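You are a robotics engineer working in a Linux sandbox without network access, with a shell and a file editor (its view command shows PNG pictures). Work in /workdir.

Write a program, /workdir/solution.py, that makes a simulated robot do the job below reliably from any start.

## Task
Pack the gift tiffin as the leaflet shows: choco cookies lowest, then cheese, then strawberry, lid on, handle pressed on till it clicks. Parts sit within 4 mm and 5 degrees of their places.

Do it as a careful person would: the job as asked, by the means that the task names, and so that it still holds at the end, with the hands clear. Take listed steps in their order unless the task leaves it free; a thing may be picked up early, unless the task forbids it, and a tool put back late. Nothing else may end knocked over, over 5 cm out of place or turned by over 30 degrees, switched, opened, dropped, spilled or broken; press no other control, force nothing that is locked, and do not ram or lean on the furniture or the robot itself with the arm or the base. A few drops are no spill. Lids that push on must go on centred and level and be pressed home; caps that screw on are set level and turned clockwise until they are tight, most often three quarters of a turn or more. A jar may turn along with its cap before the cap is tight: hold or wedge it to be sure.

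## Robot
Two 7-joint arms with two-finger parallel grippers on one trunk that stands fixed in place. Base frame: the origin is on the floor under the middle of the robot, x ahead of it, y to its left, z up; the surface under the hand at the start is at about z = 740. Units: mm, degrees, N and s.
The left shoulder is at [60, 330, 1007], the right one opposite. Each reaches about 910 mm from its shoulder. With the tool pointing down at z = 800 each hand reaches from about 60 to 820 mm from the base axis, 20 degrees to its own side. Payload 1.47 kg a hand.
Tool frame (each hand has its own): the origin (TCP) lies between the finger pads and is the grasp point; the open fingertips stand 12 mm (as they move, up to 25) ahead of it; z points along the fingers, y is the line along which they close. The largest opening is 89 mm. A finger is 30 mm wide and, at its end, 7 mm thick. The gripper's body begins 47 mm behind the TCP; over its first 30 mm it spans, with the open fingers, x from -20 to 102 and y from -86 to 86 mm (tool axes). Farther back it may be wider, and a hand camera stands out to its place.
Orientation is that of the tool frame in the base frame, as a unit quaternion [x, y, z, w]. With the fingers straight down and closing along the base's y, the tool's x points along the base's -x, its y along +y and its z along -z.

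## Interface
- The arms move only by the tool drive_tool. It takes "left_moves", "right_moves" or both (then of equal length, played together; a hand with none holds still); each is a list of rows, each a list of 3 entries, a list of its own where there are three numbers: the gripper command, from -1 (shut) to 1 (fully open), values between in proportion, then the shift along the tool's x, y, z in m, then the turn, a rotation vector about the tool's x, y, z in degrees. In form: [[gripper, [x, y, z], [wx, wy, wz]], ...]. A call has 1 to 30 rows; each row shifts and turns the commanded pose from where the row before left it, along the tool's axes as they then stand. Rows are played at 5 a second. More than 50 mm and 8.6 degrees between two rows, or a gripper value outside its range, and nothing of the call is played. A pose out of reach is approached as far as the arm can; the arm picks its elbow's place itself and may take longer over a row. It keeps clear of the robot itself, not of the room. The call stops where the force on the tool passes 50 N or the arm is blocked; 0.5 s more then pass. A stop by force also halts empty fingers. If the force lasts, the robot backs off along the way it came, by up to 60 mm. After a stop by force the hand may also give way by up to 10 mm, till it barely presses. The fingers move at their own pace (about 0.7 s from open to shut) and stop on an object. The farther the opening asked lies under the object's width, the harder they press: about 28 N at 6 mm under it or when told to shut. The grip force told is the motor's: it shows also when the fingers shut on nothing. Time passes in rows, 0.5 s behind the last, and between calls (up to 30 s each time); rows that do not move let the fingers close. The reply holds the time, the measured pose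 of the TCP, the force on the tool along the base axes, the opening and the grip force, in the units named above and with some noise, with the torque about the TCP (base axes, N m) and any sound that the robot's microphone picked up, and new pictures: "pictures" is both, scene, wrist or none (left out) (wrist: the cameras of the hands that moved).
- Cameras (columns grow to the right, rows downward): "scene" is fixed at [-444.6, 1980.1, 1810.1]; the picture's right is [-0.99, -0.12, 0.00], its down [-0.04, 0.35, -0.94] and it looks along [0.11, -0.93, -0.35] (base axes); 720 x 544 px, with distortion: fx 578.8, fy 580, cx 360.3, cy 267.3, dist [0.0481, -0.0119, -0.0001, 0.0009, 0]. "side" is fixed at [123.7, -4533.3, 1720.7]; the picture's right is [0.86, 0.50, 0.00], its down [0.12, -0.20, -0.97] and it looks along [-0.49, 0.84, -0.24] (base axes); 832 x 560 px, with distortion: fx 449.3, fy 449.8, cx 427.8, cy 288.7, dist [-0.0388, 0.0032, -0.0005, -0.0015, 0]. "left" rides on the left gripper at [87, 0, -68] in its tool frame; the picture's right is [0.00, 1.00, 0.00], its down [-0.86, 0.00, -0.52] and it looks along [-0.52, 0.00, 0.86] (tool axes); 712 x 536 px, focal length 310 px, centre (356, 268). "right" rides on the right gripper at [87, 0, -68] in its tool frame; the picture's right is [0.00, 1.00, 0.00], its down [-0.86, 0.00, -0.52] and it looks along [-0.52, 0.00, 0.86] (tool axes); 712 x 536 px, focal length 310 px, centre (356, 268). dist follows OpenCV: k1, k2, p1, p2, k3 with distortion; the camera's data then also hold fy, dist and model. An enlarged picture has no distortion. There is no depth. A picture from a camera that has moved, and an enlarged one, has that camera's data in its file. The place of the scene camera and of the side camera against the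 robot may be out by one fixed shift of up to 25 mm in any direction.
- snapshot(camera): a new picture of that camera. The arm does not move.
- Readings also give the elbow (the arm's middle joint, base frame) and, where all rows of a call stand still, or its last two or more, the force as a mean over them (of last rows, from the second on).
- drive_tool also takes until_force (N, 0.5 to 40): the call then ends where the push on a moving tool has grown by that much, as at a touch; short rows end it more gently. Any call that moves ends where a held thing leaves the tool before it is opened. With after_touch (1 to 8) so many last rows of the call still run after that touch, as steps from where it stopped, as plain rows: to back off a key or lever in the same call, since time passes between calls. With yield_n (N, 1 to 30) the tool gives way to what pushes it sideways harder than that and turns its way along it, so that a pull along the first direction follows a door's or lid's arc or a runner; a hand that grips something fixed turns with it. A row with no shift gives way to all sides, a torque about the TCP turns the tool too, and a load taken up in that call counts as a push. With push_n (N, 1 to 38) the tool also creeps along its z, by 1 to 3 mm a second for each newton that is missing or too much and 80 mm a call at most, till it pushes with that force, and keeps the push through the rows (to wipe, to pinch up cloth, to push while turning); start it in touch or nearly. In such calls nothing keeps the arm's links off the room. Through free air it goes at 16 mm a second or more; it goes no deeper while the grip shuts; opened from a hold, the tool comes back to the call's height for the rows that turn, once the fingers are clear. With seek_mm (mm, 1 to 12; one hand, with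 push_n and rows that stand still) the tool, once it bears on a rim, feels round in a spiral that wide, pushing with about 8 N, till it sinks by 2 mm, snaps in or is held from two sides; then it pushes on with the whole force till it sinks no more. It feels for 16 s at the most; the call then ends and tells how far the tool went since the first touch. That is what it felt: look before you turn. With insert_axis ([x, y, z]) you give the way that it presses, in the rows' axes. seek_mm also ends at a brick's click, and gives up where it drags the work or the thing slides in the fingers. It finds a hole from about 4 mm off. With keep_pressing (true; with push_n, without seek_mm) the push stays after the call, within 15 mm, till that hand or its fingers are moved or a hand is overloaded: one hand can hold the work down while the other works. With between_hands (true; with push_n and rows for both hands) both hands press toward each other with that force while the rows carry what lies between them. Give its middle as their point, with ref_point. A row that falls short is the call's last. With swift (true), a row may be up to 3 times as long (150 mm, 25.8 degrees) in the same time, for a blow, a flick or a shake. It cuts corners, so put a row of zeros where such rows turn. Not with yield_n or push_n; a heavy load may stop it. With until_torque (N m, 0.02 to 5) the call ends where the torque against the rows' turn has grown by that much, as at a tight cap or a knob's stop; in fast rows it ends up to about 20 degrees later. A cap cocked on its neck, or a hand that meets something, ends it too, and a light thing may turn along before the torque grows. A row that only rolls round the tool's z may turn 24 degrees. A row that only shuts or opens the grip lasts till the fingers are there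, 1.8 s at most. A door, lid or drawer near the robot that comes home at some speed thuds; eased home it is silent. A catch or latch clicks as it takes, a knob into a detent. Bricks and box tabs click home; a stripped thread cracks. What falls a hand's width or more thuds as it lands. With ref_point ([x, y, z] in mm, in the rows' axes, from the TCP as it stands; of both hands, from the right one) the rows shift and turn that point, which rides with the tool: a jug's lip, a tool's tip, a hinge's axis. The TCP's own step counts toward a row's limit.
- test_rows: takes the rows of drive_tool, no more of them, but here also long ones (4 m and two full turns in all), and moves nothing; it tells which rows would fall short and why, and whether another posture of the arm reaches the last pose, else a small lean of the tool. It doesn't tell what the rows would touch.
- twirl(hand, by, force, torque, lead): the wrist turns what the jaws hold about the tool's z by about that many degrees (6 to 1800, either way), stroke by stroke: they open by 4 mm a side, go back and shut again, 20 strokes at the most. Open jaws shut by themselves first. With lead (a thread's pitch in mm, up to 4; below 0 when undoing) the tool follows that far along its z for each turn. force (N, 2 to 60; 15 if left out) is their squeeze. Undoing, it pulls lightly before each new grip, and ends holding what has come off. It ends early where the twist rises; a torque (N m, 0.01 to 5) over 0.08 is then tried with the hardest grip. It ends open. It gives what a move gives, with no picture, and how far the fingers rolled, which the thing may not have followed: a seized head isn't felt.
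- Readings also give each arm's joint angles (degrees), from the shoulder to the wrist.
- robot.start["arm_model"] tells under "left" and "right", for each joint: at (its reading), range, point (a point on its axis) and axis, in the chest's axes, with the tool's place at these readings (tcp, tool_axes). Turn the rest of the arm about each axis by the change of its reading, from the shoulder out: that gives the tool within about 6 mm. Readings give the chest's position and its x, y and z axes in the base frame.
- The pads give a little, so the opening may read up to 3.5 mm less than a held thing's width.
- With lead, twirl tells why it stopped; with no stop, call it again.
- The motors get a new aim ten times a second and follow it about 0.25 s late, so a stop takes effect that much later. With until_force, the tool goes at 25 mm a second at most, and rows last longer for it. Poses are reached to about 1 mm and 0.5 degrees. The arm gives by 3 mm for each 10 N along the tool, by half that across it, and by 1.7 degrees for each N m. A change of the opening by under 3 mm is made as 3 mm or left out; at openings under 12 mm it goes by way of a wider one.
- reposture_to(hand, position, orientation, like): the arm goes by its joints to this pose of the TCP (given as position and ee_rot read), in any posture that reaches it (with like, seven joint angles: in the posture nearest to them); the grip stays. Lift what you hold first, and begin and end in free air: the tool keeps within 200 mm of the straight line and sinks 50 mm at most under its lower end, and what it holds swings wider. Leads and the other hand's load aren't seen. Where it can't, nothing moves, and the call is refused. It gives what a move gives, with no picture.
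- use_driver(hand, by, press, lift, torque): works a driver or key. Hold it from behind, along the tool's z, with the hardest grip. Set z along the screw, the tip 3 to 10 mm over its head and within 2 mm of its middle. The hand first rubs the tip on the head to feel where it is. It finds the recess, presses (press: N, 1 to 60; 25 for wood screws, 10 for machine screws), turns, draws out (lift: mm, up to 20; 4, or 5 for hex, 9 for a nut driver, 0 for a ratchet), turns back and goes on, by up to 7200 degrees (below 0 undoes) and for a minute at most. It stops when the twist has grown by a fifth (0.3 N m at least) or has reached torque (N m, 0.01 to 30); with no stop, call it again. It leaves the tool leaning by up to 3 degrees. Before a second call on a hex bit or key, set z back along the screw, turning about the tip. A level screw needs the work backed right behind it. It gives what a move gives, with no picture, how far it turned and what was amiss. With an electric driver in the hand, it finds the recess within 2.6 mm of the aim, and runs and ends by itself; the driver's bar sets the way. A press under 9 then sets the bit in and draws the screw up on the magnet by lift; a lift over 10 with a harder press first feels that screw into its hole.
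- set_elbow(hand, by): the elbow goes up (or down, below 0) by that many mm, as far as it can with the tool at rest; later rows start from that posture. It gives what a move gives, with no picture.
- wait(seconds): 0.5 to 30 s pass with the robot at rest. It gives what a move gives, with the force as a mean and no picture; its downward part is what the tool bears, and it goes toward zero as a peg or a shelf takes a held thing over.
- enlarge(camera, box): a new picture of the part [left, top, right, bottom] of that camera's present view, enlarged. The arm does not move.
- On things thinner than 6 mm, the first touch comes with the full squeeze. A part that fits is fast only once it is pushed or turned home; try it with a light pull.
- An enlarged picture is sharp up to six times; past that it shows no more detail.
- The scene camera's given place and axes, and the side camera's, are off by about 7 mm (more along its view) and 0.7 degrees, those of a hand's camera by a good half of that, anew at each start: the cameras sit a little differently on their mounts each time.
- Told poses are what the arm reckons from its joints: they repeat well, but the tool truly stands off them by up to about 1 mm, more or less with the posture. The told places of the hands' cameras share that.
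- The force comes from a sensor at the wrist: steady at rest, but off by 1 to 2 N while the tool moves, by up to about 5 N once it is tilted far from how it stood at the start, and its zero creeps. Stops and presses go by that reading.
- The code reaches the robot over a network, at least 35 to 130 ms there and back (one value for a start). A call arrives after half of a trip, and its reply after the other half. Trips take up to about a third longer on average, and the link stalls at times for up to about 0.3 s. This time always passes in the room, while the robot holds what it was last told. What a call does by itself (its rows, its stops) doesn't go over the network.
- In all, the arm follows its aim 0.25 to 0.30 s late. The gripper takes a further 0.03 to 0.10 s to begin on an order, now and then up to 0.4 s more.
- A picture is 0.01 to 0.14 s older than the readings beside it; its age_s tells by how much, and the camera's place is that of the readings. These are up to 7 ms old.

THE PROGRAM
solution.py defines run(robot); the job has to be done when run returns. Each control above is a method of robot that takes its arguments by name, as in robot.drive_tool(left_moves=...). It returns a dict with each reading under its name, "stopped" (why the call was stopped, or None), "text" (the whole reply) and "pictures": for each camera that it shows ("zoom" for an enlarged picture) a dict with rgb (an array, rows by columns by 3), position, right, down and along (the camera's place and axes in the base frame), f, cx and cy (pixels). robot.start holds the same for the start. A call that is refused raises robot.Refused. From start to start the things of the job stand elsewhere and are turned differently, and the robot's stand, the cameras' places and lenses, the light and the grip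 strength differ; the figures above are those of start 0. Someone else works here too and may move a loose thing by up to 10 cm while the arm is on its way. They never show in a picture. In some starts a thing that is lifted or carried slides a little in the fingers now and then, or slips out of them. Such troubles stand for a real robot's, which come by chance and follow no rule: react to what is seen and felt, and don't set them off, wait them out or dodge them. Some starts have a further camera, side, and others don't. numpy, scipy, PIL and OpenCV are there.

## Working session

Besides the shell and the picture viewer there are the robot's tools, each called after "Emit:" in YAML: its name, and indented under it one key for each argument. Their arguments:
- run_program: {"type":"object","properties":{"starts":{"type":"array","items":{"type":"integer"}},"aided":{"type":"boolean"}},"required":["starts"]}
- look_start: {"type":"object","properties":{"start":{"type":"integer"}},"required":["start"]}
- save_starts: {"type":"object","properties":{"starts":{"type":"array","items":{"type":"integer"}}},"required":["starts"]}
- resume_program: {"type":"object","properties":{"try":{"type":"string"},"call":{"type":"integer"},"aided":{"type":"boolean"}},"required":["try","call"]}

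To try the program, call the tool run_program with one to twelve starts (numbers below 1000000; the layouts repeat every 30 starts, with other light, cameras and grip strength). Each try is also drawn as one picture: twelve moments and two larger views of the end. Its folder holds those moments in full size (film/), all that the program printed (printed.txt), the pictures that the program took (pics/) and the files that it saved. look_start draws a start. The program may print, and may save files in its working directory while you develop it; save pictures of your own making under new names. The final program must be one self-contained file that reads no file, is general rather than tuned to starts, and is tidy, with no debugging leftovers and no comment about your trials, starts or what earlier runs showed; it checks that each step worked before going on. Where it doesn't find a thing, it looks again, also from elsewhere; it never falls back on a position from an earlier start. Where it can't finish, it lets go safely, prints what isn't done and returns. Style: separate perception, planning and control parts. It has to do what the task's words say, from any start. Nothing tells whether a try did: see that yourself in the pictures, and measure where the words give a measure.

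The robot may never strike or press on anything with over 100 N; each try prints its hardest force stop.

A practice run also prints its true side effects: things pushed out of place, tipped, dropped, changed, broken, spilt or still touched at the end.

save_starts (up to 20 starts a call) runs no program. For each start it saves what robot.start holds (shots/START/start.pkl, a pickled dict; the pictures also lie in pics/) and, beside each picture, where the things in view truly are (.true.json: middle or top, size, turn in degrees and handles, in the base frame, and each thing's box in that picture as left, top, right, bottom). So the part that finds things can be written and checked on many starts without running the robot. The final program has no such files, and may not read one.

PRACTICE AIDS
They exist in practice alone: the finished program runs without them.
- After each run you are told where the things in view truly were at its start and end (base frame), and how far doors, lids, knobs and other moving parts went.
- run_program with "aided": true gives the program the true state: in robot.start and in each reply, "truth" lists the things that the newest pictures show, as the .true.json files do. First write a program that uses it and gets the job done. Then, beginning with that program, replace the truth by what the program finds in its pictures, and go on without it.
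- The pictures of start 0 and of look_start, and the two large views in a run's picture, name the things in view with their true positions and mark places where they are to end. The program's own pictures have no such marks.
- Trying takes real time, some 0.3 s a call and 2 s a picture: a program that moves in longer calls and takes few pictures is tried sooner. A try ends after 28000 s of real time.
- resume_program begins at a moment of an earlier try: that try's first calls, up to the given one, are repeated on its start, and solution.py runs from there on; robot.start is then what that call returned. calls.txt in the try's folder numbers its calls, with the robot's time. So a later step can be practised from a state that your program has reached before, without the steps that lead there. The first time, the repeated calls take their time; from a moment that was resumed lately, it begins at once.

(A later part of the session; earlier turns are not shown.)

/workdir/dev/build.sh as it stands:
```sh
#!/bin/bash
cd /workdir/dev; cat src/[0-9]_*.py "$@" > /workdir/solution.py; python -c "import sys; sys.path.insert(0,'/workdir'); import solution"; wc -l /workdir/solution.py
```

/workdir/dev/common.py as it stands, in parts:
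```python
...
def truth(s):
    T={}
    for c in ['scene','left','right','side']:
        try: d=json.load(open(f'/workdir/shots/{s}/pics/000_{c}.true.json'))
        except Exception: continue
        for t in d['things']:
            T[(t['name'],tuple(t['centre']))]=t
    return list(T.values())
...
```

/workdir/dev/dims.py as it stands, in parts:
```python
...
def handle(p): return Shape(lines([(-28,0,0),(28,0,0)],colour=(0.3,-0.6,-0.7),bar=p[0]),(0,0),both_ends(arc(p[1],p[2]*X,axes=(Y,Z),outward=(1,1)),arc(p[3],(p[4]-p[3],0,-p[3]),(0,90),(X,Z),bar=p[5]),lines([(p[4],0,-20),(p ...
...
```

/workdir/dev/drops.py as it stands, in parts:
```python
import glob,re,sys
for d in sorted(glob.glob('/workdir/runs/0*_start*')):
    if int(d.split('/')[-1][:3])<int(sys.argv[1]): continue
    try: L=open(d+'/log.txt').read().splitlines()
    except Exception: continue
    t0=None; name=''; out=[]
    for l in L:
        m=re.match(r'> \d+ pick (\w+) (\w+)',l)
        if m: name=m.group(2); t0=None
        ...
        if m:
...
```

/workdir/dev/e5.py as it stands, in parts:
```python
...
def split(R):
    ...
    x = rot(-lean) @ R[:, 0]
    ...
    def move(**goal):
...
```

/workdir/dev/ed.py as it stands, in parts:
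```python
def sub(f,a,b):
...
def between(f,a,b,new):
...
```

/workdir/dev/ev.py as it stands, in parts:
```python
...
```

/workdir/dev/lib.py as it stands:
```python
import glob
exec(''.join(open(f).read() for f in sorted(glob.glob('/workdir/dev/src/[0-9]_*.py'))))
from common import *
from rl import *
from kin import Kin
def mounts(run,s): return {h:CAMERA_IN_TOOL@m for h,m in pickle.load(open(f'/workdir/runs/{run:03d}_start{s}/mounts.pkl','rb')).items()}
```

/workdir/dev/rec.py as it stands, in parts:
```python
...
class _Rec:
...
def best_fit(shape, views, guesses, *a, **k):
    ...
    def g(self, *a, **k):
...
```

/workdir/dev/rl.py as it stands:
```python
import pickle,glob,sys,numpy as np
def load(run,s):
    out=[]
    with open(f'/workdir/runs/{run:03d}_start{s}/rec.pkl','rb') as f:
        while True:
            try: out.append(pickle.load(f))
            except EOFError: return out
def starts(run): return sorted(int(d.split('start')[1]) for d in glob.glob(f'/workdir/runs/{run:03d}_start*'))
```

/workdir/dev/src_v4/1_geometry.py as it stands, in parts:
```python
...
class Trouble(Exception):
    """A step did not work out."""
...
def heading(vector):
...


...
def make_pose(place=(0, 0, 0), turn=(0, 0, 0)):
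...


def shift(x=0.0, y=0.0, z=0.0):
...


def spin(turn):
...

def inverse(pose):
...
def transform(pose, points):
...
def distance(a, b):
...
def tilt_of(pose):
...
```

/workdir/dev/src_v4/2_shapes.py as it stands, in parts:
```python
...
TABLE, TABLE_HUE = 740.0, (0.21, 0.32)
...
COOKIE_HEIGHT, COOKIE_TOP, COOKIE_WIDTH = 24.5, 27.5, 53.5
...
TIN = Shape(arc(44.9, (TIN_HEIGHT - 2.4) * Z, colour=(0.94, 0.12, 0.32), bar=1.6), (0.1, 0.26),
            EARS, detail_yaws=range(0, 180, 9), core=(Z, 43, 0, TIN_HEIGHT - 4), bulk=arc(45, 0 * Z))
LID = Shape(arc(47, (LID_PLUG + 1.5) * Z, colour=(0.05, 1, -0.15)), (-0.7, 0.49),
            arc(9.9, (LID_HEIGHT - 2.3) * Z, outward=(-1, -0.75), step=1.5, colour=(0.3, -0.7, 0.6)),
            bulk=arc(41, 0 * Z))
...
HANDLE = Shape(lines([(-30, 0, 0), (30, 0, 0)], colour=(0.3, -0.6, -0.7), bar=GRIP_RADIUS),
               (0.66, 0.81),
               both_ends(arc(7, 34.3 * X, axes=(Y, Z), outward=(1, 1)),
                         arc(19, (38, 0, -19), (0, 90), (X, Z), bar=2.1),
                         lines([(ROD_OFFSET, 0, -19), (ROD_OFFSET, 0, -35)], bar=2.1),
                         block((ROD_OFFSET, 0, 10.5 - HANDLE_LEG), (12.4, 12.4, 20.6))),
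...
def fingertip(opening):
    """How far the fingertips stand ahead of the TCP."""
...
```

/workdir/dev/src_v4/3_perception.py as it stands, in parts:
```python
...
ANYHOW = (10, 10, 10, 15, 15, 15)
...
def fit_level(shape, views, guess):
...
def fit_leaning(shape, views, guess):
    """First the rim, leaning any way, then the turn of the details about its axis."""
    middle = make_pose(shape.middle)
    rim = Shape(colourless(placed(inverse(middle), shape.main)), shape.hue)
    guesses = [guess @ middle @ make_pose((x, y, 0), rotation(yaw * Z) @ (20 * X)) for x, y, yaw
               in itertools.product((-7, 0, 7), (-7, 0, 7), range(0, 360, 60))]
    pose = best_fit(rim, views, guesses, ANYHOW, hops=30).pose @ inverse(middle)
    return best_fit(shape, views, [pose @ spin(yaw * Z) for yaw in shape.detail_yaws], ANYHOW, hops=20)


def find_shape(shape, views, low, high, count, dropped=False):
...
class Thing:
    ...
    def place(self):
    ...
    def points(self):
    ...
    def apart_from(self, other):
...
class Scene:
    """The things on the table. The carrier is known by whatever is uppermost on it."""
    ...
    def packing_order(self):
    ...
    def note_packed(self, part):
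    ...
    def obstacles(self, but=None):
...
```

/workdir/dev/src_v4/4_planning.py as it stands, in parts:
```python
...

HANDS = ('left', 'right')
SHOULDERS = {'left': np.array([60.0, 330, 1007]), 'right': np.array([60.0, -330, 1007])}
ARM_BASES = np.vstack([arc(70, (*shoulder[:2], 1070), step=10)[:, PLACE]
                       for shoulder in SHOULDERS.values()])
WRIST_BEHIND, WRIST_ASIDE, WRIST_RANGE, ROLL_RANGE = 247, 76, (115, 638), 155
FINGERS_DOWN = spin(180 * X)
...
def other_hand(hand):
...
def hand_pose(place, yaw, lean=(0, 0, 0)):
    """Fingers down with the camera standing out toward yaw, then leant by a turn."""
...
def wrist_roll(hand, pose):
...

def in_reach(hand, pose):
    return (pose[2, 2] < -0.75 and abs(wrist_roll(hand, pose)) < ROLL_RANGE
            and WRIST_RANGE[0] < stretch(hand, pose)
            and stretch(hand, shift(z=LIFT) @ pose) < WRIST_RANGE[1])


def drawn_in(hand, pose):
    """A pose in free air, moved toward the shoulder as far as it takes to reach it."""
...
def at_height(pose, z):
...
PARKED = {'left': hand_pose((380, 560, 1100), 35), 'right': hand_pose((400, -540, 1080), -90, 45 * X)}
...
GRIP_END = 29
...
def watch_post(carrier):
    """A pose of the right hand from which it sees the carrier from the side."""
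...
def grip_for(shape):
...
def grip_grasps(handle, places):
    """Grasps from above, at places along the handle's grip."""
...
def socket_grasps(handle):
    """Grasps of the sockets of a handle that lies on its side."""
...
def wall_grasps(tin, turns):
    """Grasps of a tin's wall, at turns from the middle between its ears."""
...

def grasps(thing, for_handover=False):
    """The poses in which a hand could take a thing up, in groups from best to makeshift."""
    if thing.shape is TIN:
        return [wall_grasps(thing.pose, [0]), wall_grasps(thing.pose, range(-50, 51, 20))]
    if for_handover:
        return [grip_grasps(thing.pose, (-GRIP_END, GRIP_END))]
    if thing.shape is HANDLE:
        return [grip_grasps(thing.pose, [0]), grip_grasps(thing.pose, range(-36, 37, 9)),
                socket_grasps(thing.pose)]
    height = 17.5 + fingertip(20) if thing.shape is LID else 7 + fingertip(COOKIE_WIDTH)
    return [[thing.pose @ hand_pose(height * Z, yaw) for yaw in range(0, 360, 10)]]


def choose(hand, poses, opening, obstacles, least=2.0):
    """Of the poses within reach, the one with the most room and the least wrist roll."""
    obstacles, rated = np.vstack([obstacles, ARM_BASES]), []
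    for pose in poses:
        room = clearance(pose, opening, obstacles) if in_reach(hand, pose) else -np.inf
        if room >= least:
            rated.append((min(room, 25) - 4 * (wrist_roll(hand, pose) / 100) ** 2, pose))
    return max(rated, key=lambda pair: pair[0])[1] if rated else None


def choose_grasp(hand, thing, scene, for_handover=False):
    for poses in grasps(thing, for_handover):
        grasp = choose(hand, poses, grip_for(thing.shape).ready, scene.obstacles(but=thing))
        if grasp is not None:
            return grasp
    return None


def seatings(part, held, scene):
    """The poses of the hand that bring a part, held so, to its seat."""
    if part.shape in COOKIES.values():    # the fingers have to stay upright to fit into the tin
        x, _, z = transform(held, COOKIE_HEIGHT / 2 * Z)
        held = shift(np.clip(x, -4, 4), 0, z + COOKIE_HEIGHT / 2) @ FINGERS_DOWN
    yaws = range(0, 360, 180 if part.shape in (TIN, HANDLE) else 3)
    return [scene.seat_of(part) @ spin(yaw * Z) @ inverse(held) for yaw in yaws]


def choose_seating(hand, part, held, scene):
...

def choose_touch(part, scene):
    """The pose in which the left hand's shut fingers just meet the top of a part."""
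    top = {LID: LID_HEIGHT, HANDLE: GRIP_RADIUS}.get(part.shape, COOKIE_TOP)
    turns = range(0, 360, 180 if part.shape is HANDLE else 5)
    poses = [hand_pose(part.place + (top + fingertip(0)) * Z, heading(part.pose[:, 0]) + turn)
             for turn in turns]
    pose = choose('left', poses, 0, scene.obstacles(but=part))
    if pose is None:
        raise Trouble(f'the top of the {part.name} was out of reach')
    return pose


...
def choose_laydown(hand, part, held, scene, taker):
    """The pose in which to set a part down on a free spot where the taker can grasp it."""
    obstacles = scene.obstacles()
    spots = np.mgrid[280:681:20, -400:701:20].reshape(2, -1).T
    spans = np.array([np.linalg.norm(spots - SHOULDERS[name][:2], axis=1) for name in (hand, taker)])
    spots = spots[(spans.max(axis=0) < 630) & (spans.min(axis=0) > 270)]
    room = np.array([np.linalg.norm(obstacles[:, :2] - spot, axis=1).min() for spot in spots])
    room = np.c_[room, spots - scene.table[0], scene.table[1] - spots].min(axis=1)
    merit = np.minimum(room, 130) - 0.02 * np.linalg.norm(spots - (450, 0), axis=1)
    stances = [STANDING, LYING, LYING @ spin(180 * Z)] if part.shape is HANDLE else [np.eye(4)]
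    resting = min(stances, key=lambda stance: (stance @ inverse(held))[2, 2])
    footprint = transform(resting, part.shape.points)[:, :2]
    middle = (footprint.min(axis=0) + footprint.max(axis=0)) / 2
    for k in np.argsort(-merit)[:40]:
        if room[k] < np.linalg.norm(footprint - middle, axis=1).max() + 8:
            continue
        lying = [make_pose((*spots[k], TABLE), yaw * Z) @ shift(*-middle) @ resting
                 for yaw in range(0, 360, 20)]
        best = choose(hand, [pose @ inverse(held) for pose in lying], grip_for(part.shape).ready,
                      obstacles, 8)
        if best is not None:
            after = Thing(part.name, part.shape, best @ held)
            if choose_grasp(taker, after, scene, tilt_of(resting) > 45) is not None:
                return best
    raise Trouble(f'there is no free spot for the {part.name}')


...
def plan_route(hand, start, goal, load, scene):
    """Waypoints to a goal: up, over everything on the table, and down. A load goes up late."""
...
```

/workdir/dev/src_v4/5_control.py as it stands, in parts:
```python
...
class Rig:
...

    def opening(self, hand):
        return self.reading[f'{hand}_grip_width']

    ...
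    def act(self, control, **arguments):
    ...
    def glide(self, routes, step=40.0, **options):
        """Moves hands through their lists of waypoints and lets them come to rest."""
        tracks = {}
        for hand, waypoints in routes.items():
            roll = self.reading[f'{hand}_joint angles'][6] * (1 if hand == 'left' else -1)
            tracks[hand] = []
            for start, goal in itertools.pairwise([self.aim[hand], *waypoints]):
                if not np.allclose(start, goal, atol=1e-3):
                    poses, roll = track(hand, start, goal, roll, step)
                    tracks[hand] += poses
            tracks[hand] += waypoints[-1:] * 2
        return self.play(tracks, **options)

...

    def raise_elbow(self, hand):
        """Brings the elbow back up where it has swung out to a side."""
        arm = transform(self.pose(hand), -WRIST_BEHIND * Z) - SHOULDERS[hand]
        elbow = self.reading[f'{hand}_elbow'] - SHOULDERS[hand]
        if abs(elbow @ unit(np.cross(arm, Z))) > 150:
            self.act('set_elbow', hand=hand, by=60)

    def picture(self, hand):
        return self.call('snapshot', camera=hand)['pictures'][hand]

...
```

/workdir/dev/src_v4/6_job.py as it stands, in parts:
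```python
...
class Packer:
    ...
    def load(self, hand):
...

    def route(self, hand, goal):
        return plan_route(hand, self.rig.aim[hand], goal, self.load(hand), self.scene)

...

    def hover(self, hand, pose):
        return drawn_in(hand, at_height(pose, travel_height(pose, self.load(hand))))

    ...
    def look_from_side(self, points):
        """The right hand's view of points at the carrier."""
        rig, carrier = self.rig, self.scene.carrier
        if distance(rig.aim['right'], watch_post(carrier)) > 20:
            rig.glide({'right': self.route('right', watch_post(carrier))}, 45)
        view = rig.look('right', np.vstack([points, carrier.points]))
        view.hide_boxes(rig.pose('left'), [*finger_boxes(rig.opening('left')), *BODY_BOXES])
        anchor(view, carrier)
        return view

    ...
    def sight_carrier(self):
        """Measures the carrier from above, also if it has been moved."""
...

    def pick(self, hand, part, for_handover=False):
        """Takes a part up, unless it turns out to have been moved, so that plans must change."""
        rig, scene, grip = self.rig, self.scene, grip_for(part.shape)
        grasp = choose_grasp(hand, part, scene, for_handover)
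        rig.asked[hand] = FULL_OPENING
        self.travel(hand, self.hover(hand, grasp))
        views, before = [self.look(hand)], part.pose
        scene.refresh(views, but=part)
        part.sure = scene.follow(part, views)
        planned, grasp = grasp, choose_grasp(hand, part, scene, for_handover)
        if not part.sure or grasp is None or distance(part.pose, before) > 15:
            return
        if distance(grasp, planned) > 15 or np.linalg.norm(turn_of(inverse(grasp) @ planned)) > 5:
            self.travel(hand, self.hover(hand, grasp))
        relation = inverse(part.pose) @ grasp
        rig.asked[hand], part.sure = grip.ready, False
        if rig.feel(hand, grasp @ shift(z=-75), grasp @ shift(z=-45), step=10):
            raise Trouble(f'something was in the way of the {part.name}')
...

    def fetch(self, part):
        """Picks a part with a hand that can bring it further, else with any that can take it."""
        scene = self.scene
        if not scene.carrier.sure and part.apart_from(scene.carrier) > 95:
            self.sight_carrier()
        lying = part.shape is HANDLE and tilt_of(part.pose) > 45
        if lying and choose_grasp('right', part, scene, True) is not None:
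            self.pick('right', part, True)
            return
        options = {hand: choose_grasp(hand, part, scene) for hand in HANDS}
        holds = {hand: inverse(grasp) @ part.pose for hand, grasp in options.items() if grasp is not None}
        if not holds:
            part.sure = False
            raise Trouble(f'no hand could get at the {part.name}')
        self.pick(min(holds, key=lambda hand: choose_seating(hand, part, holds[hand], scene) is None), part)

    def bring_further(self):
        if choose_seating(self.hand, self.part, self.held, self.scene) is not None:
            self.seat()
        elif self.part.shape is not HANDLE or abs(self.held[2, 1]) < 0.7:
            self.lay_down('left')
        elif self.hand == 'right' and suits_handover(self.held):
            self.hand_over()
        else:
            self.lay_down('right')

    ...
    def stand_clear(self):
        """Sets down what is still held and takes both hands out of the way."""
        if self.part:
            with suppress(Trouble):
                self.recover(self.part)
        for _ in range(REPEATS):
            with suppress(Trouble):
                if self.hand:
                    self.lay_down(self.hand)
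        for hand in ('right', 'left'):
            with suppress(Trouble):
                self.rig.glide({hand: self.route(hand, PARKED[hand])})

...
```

```bash
cd /workdir/dev; python - <<'E'
from ed import *
sub('4',"""HANDS = ('left', 'right')
""","""HANDS = ('left', 'right')
SIDES = {'left': 1, 'right': -1}
""")
sub('4','''def in_reach(hand, pose):''','''def upright_posture(hand, pose):
    """Rough joint angles for a pose, with the elbow straight up."""
    arm = transform(pose, -WRIST_BEHIND * Z) - SHOULDERS[hand]
    return np.array([-SIDES[hand] * heading(arm), 0, 0, 110, 0, 75,
                     SIDES[hand] * wrist_roll(hand, pose)])


def in_reach(hand, pose):''')
between('4','def grasps(thing, for_handover=False):','def choose(hand','''def upright_grasps(thing):
    """The poses in which a hand could take a thing up, in groups from best to makeshift."""
    if thing.shape is TIN:
        return [wall_grasps(thing.pose, [0]), wall_grasps(thing.pose, range(-50, 51, 20))]
    if thing.shape is HANDLE:
        return [grip_grasps(thing.pose, [0]), grip_grasps(thing.pose, range(-36, 37, 9)),
                socket_grasps(thing.pose)]
    height = 17.5 + fingertip(20) if thing.shape is LID else 7 + fingertip(COOKIE_WIDTH)
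    return [[thing.pose @ hand_pose(height * Z, yaw) for yaw in range(0, 360, 10)]]


def leaning_grasps(thing):
    """The same with the fingers leaning about the line between their tips, to reach farther."""
    tip = fingertip(grip_for(thing.shape).hold)
    return [[pose @ make_pose((tip - lean / 4.5) * Z, sign * lean * Y) @ shift(z=-tip)
             for pose, sign in itertools.product(poses, (1, -1))]
            for lean in (8, 16, 24, 32) for poses in upright_grasps(thing)]


def handover_grasps(handle):
    return [grip_grasps(handle.pose, (-GRIP_END, GRIP_END))]


''')
sub('4','''def choose_grasp(hand, thing, scene, for_handover=False):
    for poses in grasps(thing, for_handover):''','''def choose_grasp(hand, thing, scene, grasps):
    for poses in grasps(thing):''')
sub('4','''upright to fit into the tin
''','''upright to fit into the tin
        if tilt_of(FINGERS_DOWN @ held) > 4:
            return []
''')
sub('4','''            after = Thing(part.name, part.shape, best @ held)
            if choose_grasp(taker, after, scene, tilt_of(resting) > 45) is not None:
                return best''','''            grasps = handover_grasps if tilt_of(resting) > 45 else upright_grasps
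            if choose_grasp(taker, replace(part, pose=best @ held), scene, grasps) is not None:
                return best''')
between('5','    def raise_elbow(self, hand):','    def picture(','''    def unwind(self, hand, limit):
        """Brings the elbow back up where it has swung round the shoulder by more than a limit."""
        pose = self.aim[hand]
        if abs(self.joints(hand)[0] - upright_posture(hand, pose)[0]) < limit:
            return
        aloft = drawn_in(hand, at_height(pose, max(1060, pose[2, 3])))
        self.glide({hand: [aloft]})
        with suppress(Trouble):
            self.act('reposture_to', hand=hand, position=aloft[:3, 3].tolist(),
                     orientation=Rotation.from_matrix(aloft[:3, :3]).as_quat().tolist(),
                     like=upright_posture(hand, aloft).tolist())
        self.aim[hand] = self.pose(hand)
        self.glide({hand: [pose]})

''')
sub('5','''    def opening(self, hand):''','''    def joints(self, hand):
        return self.reading[f'{hand}_joint angles']

    def opening(self, hand):''')
sub('5','''self.reading[f'{hand}_joint angles'][6] * (1 if hand == 'left' else -1)''','''SIDES[hand] * self.joints(hand)[6]''')
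between('6','    def route(self, hand, goal):','    def hover(','''    def move(self, hand, goal):
        """Takes a hand to a pose in free air; with a load more slowly and with less ado."""
        rig, (step, swing) = self.rig, (30, 100) if hand == self.hand else (45, 50)
        rig.unwind(hand, swing)
        rig.glide({hand: plan_route(hand, rig.aim[hand], goal, self.load(hand), self.scene)}, step)
        rig.unwind(hand, swing)

    def travel(self, hand, goal):
        """Moves a hand after the other one has made way."""
        idle = other_hand(hand)
        if distance(self.rig.aim[idle], PARKED[idle]) > 20:
            self.move(idle, PARKED[idle])
        self.move(hand, goal)

''')
sub('6',"""rig.glide({'right': self.route('right', watch_post(carrier))}, 45)""","""self.move('right', watch_post(carrier))""")
sub('6',"""self.rig.glide({hand: self.route(hand, PARKED[hand])})""","""self.move(hand, PARKED[hand])""")
sub('6',"""    def pick(self, hand, part, for_handover=False):""","""    def pick(self, hand, part, grasps):""")
sub('6',"""        grasp = choose_grasp(hand, part, scene, for_handover)
        rig.asked""","""        grasp = choose_grasp(hand, part, scene, grasps)
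        rig.asked""")
sub('6',"""grasp, choose_grasp(hand, part, scene, for_handover)""","""grasp, choose_grasp(hand, part, scene, grasps)""")
between('6','    def fetch(self, part):','    def bring_further','''    def fetch(self, part):
        scene = self.scene
        if not scene.carrier.sure and part.apart_from(scene.carrier) > 95:
            self.sight_carrier()
        part.sure = False
        self.pick(part, *choose_taker(part, scene))

''')
sub('6',"def pick(self, hand, part, grasps):","def pick(self, part, hand, grasps):")
sub('4','''def choose_touch(part, scene):''','''def choose_taker(part, scene):
    """The hand that is to take a part up, and its kind of grasps: best one that can seat it."""
    lying = part.shape is HANDLE and tilt_of(part.pose) > 45
    if lying and choose_grasp('right', part, scene, handover_grasps) is not None:
        return 'right', handover_grasps
    for grasps in (upright_grasps, leaning_grasps):
        options = {hand: choose_grasp(hand, part, scene, grasps) for hand in HANDS}
        seats = {hand: choose_seating(hand, part, inverse(grasp) @ part.pose, scene)
                 for hand, grasp in options.items() if grasp is not None}
        if seats:
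            return min(seats, key=lambda hand: seats[hand] is None), grasps
    raise Trouble(f'no hand could get at the {part.name}')


def choose_touch(part, scene):''')
sub('3','''    pose = best_fit(rim, views, guesses, ANYHOW, hops=30).pose @ inverse(middle)
''','''    pose = best_fit(rim, views, guesses, ANYHOW, hops=30).pose @ inverse(middle)
    if pose[2, 3] < TABLE + 2 and tilt_of(pose) < 4:
        return fit_level(shape, views, shift(*pose[:2, 3], TABLE))
''')
E
./build.sh rec.py
cat > mc.py <<'E'
"""Monte Carlo: can a moved part still be taken and brought further?"""
from lib import *
import sys
from multiprocessing import Pool
def scene_of(s):
    sc=Scene(); T=truth(s); tins=iter(sc.tins)
    for t in T:
        n=t['name']; P=make_pose((*t['centre'][:2],TABLE),t['yaw']*Z)
        if 'frame' in n: sc.carrier.pose=P
        elif 'enamel tin' in n: next(tins).pose=P
        elif 'lid' in n: sc.lid.pose=P
        elif 'rest' in n: sc.rest.pose=P
        elif 'handle' in n:
            R=spin(t['yaw']*Z)@spin(t['tilt']*X); sc.handle.pose=make_pose(t['centre'])@R@shift(z=24.5)
            sc.handle.pose[2,3]=max(sc.handle.pose[2,3],749)
        else:
            for c in sc.cookies:
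                if c.name.split()[0] in n: c.pose=P
    sc.table=np.percentile(sc.obstacles()[:,:2],(0,100),axis=0)
    return sc
def job(s):
    rng=np.random.default_rng(s); sc=scene_of(s); out=[]
    if any(t.pose is None for t in sc.on_table): return out
    sc.tins.sort(key=sc.carrier.apart_from)
    for part in sc.packing_order():
        home=part.pose; ob=sc.obstacles(but=part)[:,:2]
        for _ in range(int(sys.argv[1])):
            a=rng.uniform(0,2*np.pi); part.pose=shift(*rng.uniform(50,100)*np.array([np.cos(a),np.sin(a)]))@home
            if cdist(part.points[:,:2],ob).min()<8: continue
            try: hand,g=choose_taker(part,sc)
            except Trouble: out.append((s,part.name,'NONE',part.place.round())); continue
            held=inverse(choose_grasp(hand,part,sc,g))@part.pose
            kind=g.__name__[:4]+hand[0]+('%d'%round(180-tilt_of(choose_grasp(hand,part,sc,g))) if g is leaning_grasps else '')
            if g is not handover_grasps:
                sc.on_table.remove(part)
                if choose_seating(hand,part,held,sc) is None:
                    try: choose_laydown(hand,part,held,sc,'left' if part.shape is not HANDLE or abs(held[2,1])<.7 else 'right'); kind+='+lay'
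                    except Trouble: kind+='+NOSPOT'
                sc.on_table.append(part)
            out.append((s,part.name,kind,part.place.round()))
        part.pose=home; sc.note_packed(part)
    return out
if __name__=='__main__':
    from collections import Counter
    R=sum(Pool(4).map(job,range(30)),[])
    C=Counter((r[1].split()[-1],r[2]) for r in R)
    for n in sorted({k[0] for k in C}): print(n,{k[1]:v for k,v in sorted(C.items()) if k[0]==n})
    for r in [r for r in R if 'NO' in r[2]][:25]: print(r)
E
nproc; time OMP_NUM_THREADS=1 python mc.py 20
```

```text
1771 /workdir/solution.py
2
cookies {'leanl16+lay': 4, 'leanl8+lay': 22, 'upril': 1338, 'uprir': 112, 'uprir+lay': 42}
handle {'handr': 278, 'leanl16+lay': 2, 'leanr15+lay': 1, 'upril+lay': 9, 'uprir+lay': 7}
lid {'leanl8': 13, 'upril': 456, 'uprir': 8, 'uprir+lay': 16}
tin {'leanl16': 2, 'leanl8': 3, 'upril': 1680, 'uprir+lay': 1}
real	3m49.420s
user	7m27.964s
sys	0m0.132s
```

Emit:
run_program:
  starts: [45,51,79,83,84,85,86,87]
  aided: true

```text
start 45: the program ran to its end; ended at 567 s after 273 calls; force stops 0; side effects: none; picture: runs/022_start45/film.png
truly, at the start (base frame, mm): tiffin carrier frame middle [427.0, -16.0, 820.0], turned -91.0 degrees; enamel tin middle [424.0, 266.0, 762.0], turned -76.0 degrees; choco cookie stack middle [559.0, -268.0, 754.0], turned 155.0 degrees; enamel tin middle [583.0, 274.0, 762.0], turned -101.0 degrees; cheese cookie stack middle [466.0, -221.0, 754.0], turned 12.0 degrees; enamel tin middle [564.0, 511.0, 762.0], turned 104.0 degrees; strawberry cookie stack middle [446.0, -344.0, 754.0], turned 91.0 degrees; enamel lid middle [642.0, 51.0, 756.0], turned 90.0 degrees; carrying handle middle [709.0, -192.0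, 754.0], turned -82.0 degrees
truly, at the end (base frame, mm): tiffin carrier frame middle [426.0, -16.0, 820.0], turned -92.0 degrees; enamel tin middle [426.0, -16.0, 767.0], turned -92.0 degrees; choco cookie stack middle [425.0, -14.0, 766.0], turned -154.0 degrees; enamel tin middle [426.0, -17.0, 809.0], turned 88.0 degrees; cheese cookie stack middle [425.0, -15.0, 808.0], turned 5.0 degrees; enamel tin middle [426.0, -16.0, 851.0], turned -92.0 degrees; strawberry cookie stack middle [425.0, -15.0, 850.0], turned 160.0 degrees; enamel lid middle [426.0, -17.0, 884.0], turned 70.0 degrees; carrying handle middle [426.0, -16.0, 921.0], turned 88.0 degrees
The tiffin is packed and its handle has clicked.
cpu 38

start 51: the program ran to its end; ended at 587 s after 300 calls; force stops 0; side effects: none; picture: runs/022_start51/film.png
truly, at the start (base frame, mm): tiffin carrier frame middle [611.0, 94.0, 820.0], turned 1.0 degrees; enamel tin middle [498.0, 260.0, 762.0], turned -40.0 degrees; choco cookie stack middle [639.0, -64.0, 754.0], turned 170.0 degrees; enamel tin middle [469.0, 429.0, 762.0], turned 169.0 degrees; cheese cookie stack middle [521.0, -68.0, 754.0], turned -172.0 degrees; enamel tin middle [447.0, 619.0, 762.0], turned 97.0 degrees; strawberry cookie stack middle [393.0, -129.0, 754.0], turned 74.0 degrees; enamel lid middle [420.0, -335.0, 756.0], turned -179.0 degrees; carrying handle middle [321.0, 5.0, 748.0], turned -108.0 degrees; handle rest middle [570.0, -200.0, 752.0], turned -90.0 degrees
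truly, at the end (base frame, mm): tiffin carrier frame middle [611.0, 94.0, 820.0], turned 0.0 degrees; enamel tin middle [612.0, 93.0, 767.0], turned 0.0 degrees; choco cookie stack middle [611.0, 93.0, 766.0], turned -147.0 degrees; enamel tin middle [611.0, 93.0, 809.0], turned -180.0 degrees; cheese cookie stack middle [611.0, 94.0, 808.0], turned -165.0 degrees; enamel tin middle [612.0, 94.0, 851.0], turned 0.0 degrees; strawberry cookie stack middle [612.0, 93.0, 850.0], turned 103.0 degrees; enamel lid middle [611.0, 93.0, 884.0], turned -108.0 degrees; carrying handle middle [611.0, 94.0, 921.0], turned -180.0 degrees
The tiffin is packed and its handle has clicked.
cpu 42

start 79: the program ran to its end; ended at 496 s after 243 calls; force stops 0; side effects: none; picture: runs/022_start79/film.png
truly, at the start (base frame, mm): tiffin carrier frame middle [279.0, 249.0, 820.0], turned 32.0 degrees; enamel tin middle [278.0, 548.0, 762.0], turned -69.0 degrees; choco cookie stack middle [419.0, -162.0, 754.0], turned -10.0 degrees; enamel tin middle [465.0, 513.0, 762.0], turned 6.0 degrees; cheese cookie stack middle [256.0, 42.0, 754.0], turned -138.0 degrees; enamel tin middle [285.0, 762.0, 762.0], turned 86.0 degrees; strawberry cookie stack middle [442.0, 184.0, 754.0], turned 53.0 degrees; enamel lid middle [486.0, 333.0, 756.0], turned -145.0 degrees; carrying handle middle [477.0, 13.0, 756.0], turned -87.0 degrees; handle rest middle [526.0, -62.0, 752.0], turned -63.0 degrees; tiffin leaflet middle [727.0, 280.0, 873.0], turned -83.0 degrees
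truly, at the end (base frame, mm): tiffin carrier frame middle [280.0, 248.0, 820.0], turned 31.0 degrees; enamel tin middle [280.0, 248.0, 767.0], turned -149.0 degrees; choco cookie stack middle [280.0, 247.0, 766.0], turned 44.0 degrees; enamel tin middle [280.0, 248.0, 809.0], turned 31.0 degrees; cheese cookie stack middle [280.0, 247.0, 808.0], turned -83.0 degrees; enamel tin middle [280.0, 247.0, 851.0], turned 31.0 degrees; strawberry cookie stack middle [279.0, 247.0, 850.0], turned 91.0 degrees; enamel lid middle [279.0, 247.0, 884.0], turned -156.0 degrees; carrying handle middle [280.0, 248.0, 921.0], turned -149.0 degrees; pineapple roll pack middle [380.0, -840.0, 749.0], turned -5.0 degrees
The tiffin is packed and its handle has clicked.
cpu 33

start 83: the program ran to its end; ended at 523 s after 258 calls; force stops 0; side effects: none; picture: runs/022_start83/film.png
truly, at the start (base frame, mm): tiffin carrier frame middle [442.0, 240.0, 820.0], turned -10.0 degrees; enamel tin middle [469.0, 433.0, 762.0], turned 65.0 degrees; choco cookie stack middle [578.0, 88.0, 754.0], turned 177.0 degrees; enamel tin middle [637.0, 553.0, 762.0], turned -91.0 degrees; cheese cookie stack middle [340.0, 1.0, 754.0], turned 1.0 degrees; enamel tin middle [451.0, 630.0, 762.0], turned 141.0 degrees; strawberry cookie stack middle [625.0, 371.0, 754.0], turned -152.0 degrees; enamel lid middle [617.0, 235.0, 756.0], turned 114.0 degrees; carrying handle middle [462.0, -2.0, 748.0], turned -174.0 degrees; handle rest middle [570.0, -50.0, 752.0], turned -90.0 degrees; tiffin leaflet middle [794.0, 248.0, 873.0], turned -89.0 degrees
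truly, at the end (base frame, mm): tiffin carrier frame middle [442.0, 240.0, 820.0], turned -11.0 degrees; enamel tin middle [443.0, 239.0, 767.0], turned -11.0 degrees; choco cookie stack middle [443.0, 240.0, 766.0], turned -151.0 degrees; enamel tin middle [443.0, 239.0, 809.0], turned 169.0 degrees; cheese cookie stack middle [443.0, 239.0, 808.0], turned -6.0 degrees; enamel tin middle [443.0, 239.0, 851.0], turned 168.0 degrees; strawberry cookie stack middle [442.0, 239.0, 850.0], turned 144.0 degrees; enamel lid middle [443.0, 239.0, 884.0], turned 141.0 degrees; carrying handle middle [442.0, 240.0, 921.0], turned 168.0 degrees
The tiffin is packed and its handle has clicked.
cpu 35

start 84: the program ran to its end; ended at 534 s after 275 calls; force stops 0; side effects: none; picture: runs/022_start84/film.png
truly, at the start (base frame, mm): tiffin carrier frame middle [499.0, 57.0, 820.0], turned 164.0 degrees; enamel tin middle [480.0, 313.0, 762.0], turned 160.0 degrees; choco cookie stack middle [441.0, -334.0, 754.0], turned 18.0 degrees; enamel tin middle [415.0, 537.0, 762.0], turned -106.0 degrees; cheese cookie stack middle [367.0, 23.0, 754.0], turned -109.0 degrees; enamel tin middle [613.0, 623.0, 762.0], turned -131.0 degrees; strawberry cookie stack middle [512.0, -177.0, 754.0], turned -159.0 degrees; enamel lid middle [664.0, 106.0, 756.0], turned -88.0 degrees; carrying handle middle [700.0, -108.0, 754.0], turned 172.0 degrees; handle rest middle [633.0, -208.0, 752.0], turned -107.0 degrees
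truly, at the end (base frame, mm): tiffin carrier frame middle [499.0, 56.0, 820.0], turned 162.0 degrees; enamel tin middle [500.0, 55.0, 767.0], turned 162.0 degrees; choco cookie stack middle [500.0, 55.0, 766.0], turned 22.0 degrees; enamel tin middle [499.0, 55.0, 809.0], turned 162.0 degrees; cheese cookie stack middle [499.0, 55.0, 808.0], turned -44.0 degrees; enamel tin middle [499.0, 55.0, 851.0], turned 162.0 degrees; strawberry cookie stack middle [499.0, 56.0, 850.0], turned -139.0 degrees; enamel lid middle [500.0, 55.0, 884.0], turned -91.0 degrees; carrying handle middle [499.0, 56.0, 921.0], turned 162.0 degrees
The tiffin is packed and its handle has clicked.
cpu 33

start 85: the program ran to its end; ended at 564 s after 275 calls; force stops 0; side effects: none; picture: runs/022_start85/film.png
truly, at the start (base frame, mm): tiffin carrier frame middle [574.0, 254.0, 820.0], turned -180.0 degrees; enamel tin middle [462.0, 429.0, 762.0], turned 13.0 degrees; choco cookie stack middle [474.0, -69.0, 754.0], turned 160.0 degrees; enamel tin middle [627.0, 404.0, 762.0], turned 102.0 degrees; cheese cookie stack middle [396.0, 36.0, 754.0], turned -53.0 degrees; enamel tin middle [541.0, 684.0, 762.0], turned -176.0 degrees; strawberry cookie stack middle [419.0, 233.0, 754.0], turned 61.0 degrees; enamel lid middle [573.0, 87.0, 756.0], turned 163.0 degrees; carrying handle middle [703.0, -142.0, 760.0], turned -27.0 degrees; handle rest middle [685.0, -115.0, 752.0], turned -104.0 degrees
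truly, at the end (base frame, mm): tiffin carrier frame middle [574.0, 253.0, 820.0], turned -179.0 degrees; enamel tin middle [574.0, 253.0, 809.0], turned 1.0 degrees; choco cookie stack middle [575.0, 253.0, 766.0], turned 172.0 degrees; enamel tin middle [575.0, 253.0, 767.0], turned -179.0 degrees; cheese cookie stack middle [575.0, 254.0, 808.0], turned -49.0 degrees; enamel tin middle [575.0, 252.0, 851.0], turned -179.0 degrees; strawberry cookie stack middle [575.0, 252.0, 850.0], turned 2.0 degrees; enamel lid middle [575.0, 253.0, 884.0], turned -176.0 degrees; carrying handle middle [574.0, 253.0, 921.0], turned -179.0 degrees
The tiffin is packed and its handle has clicked.
cpu 33

start 86: the program ran to its end; ended at 654 s after 331 calls; force stops 0; side effects: none; picture: runs/022_start86/film.png
truly, at the start (base frame, mm): tiffin carrier frame middle [556.0, 244.0, 820.0], turned -37.0 degrees; enamel tin middle [499.0, 502.0, 762.0], turned -59.0 degrees; choco cookie stack middle [340.0, -59.0, 754.0], turned 104.0 degrees; enamel tin middle [379.0, 222.0, 762.0], turned 105.0 degrees; cheese cookie stack middle [442.0, -256.0, 754.0], turned 56.0 degrees; enamel tin middle [641.0, 706.0, 762.0], turned -166.0 degrees; strawberry cookie stack middle [458.0, 65.0, 754.0], turned 42.0 degrees; enamel lid middle [565.0, 83.0, 756.0], turned 92.0 degrees; carrying handle middle [662.0, -62.0, 748.0], turned 122.0 degrees; handle rest middle [570.0, -100.0, 752.0], turned -90.0 degrees
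truly, at the end (base frame, mm): tiffin carrier frame middle [556.0, 243.0, 820.0], turned -38.0 degrees; enamel tin middle [557.0, 243.0, 809.0], turned -38.0 degrees; choco cookie stack middle [555.0, 243.0, 766.0], turned 140.0 degrees; enamel tin middle [556.0, 243.0, 767.0], turned 142.0 degrees; cheese cookie stack middle [556.0, 243.0, 808.0], turned 114.0 degrees; enamel tin middle [557.0, 243.0, 851.0], turned 142.0 degrees; strawberry cookie stack middle [556.0, 243.0, 850.0], turned 41.0 degrees; enamel lid middle [556.0, 242.0, 884.0], turned 111.0 degrees; carrying handle middle [556.0, 243.0, 921.0], turned 142.0 degrees
The tiffin is packed and its handle has clicked.
cpu 37

start 87: the program ran to its end; ended at 502 s after 244 calls; force stops 0; side effects: none; picture: runs/022_start87/film.png
truly, at the start (base frame, mm): tiffin carrier frame middle [479.0, 55.0, 820.0], turned -49.0 degrees; enamel tin middle [282.0, 213.0, 762.0], turned -103.0 degrees; choco cookie stack middle [359.0, -94.0, 754.0], turned 29.0 degrees; enamel tin middle [342.0, 388.0, 762.0], turned 12.0 degrees; cheese cookie stack middle [318.0, -335.0, 754.0], turned -13.0 degrees; enamel tin middle [400.0, 558.0, 762.0], turned -137.0 degrees; strawberry cookie stack middle [323.0, 71.0, 754.0], turned 68.0 degrees; enamel lid middle [220.0, -193.0, 756.0], turned 71.0 degrees; carrying handle middle [542.0, -294.0, 760.0], turned -172.0 degrees; handle rest middle [513.0, -277.0, 752.0], turned -90.0 degrees; tiffin leaflet middle [725.0, 195.0, 873.0], turned -81.0 degrees
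truly, at the end (base frame, mm): tiffin carrier frame middle [479.0, 55.0, 820.0], turned -49.0 degrees; enamel tin middle [480.0, 55.0, 767.0], turned -49.0 degrees; choco cookie stack middle [478.0, 56.0, 766.0], turned 57.0 degrees; enamel tin middle [480.0, 55.0, 809.0], turned -49.0 degrees; cheese cookie stack middle [479.0, 55.0, 808.0], turned 84.0 degrees; enamel tin middle [479.0, 55.0, 851.0], turned 132.0 degrees; strawberry cookie stack middle [479.0, 56.0, 850.0], turned 74.0 degrees; enamel lid middle [479.0, 55.0, 884.0], turned 106.0 degrees; carrying handle middle [479.0, 55.0, 921.0], turned 131.0 degrees; handle rest middle [513.0, -277.0, 752.0], turned -90.0 degrees
The tiffin is packed and its handle has clicked.
cpu 33
```

```bash
cd /workdir/dev; python ev.py 22; python drops.py 22; echo; grep -h "repos" ../runs/022_*/log.txt | sed 's/  */ /g; s/\[ /[/g; s/ F .*| q/ q/' | cut -c1-150
```

```text
22 45 567s OK cpu 38  | lay_down
22 51 587s OK cpu 42  | 174:SLIP; 273:the handle stopped 13 mm above the seat; lay_down lay_down
22 79 496s OK cpu 33  |
22 83 523s OK cpu 35  | push_home handle
22 84 534s OK cpu 33  | 216:the robot refused a call: it found no way the; push_home handle
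22 85 564s OK cpu 33  | 46:the choco cookies had moved; push_home handle
22 86 654s OK cpu 37  | 49:the choco cookies had moved; 242:the handle stopped 14 mm above the seat; 256:the handle stopped 13 mm above the seat; 270:the handle stopped 14 mm above the seat; 284:the handle stopped 13 mm above the seat; push_home handle
22 87 502s OK cpu 33  |
22_45; 22_51 right@174 dt4 d[0, 102, 70]
22_79; 22_83; 22_84; 22_85 MOVED choco@46 58
22_86 MOVED choco@49 51
22_87; 
+ 19 t45 repos r n0 [399.9 -540.3 1079.8] e [-0.2 -0.3 -0.2] 0.3 q [-80 11 34 93 26 110 47] el 1287
+ 49 t108 repos r n0 [557.9 -268.1 1059.7] e [-0.3 -0.2 -0.3] 0.3 q [6 4 2 96 0 79 -3] el 1295
+ 144 t311 repos l n0 [477.1 22.6 1059.9] e [0.3 -0.2 -0.1] 0.1 q [34 8 2 92 0 80 -58] el 1290
+ 19 t46 repos r n0 [400.2 -540.2 1080.6] e [0.2 -0.2 0.5] 0.2 q [-80 10 33 93 26 110 47] el 1287
+ 165 t336 repos r n0 [419.7 -334.8 1060.3] e [0.5 0.2 0.2] 0.1 q [-1 -23 0 124 0 79 -1] el 1297
+ 42 t98 repos l n0 [219.2 275.4 1060.2] e [-0.2 0.2 0.2] 0.3 q [17 -63 1 146 1 97 43] el 1187
+ 117 t253 repos l n0 [241.1 763.6 1059.6] e [-0.4 0. -0.2] 0.3 q [-61 -2 -6 104 0 78 19] el 1301
+ 242 t494 repos l n0 [380.2 560.5 1099. ] e [0.3 0.2 -0.6] 0.2 q [-34 -16 -1 112 0 84 -1] el 1303
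+ 19 t46 repos r n0 [399.7 -539.9 1080. ] e [-0.4 0.2 0.1] 0.1 q [-79 11 33 93 26 111 47] el 1287
+ 49 t106 repos r n0 [440.1 -333.8 1060. ] e [-0.1 0.3 0.2] 0.3 q [0 -19 0 121 0 78 -1] el 1301
! 216 reposture_to REFUSED it found no way there; nothing moved
+ 231 t469 repos r n0 [400.5 -539.6 1079.3] e [0.2 0.2 -0.5] 0.2 q [-80 11 34 93 26 110 47] el 1287
+ 274 t533 repos l n0 [380.2 560.5 1100. ] e [0.4 0.5 -0.1] 0.2 q [-34 -16 -1 112 0 84 0] el 1303
+ 210 t433 repos l n0 [379.6 559.9 1099.9] e [0.2 0. 0. ] 0.2 q [-35 -16 -1 112 0 84 0] el 1303
+ 19 t48 repos r n0 [399.5 -540. 1080.2] e [-0.1 -0. 0.4] 0.3 q [-79 10 32 93 26 110 46] el 1287
+ 55 t130 repos r n0 [347.5 -178.1 1059.6] e [0.4 -0. -0.7] 0.3 q [27 -57 1 156 1 50 0] el 1210
+ 19 t47 repos r n0 [400.2 -539.7 1079.8] e [0.2 0.4 0.1] 0.3 q [-79 11 33 93 26 110 47] el 1287
```

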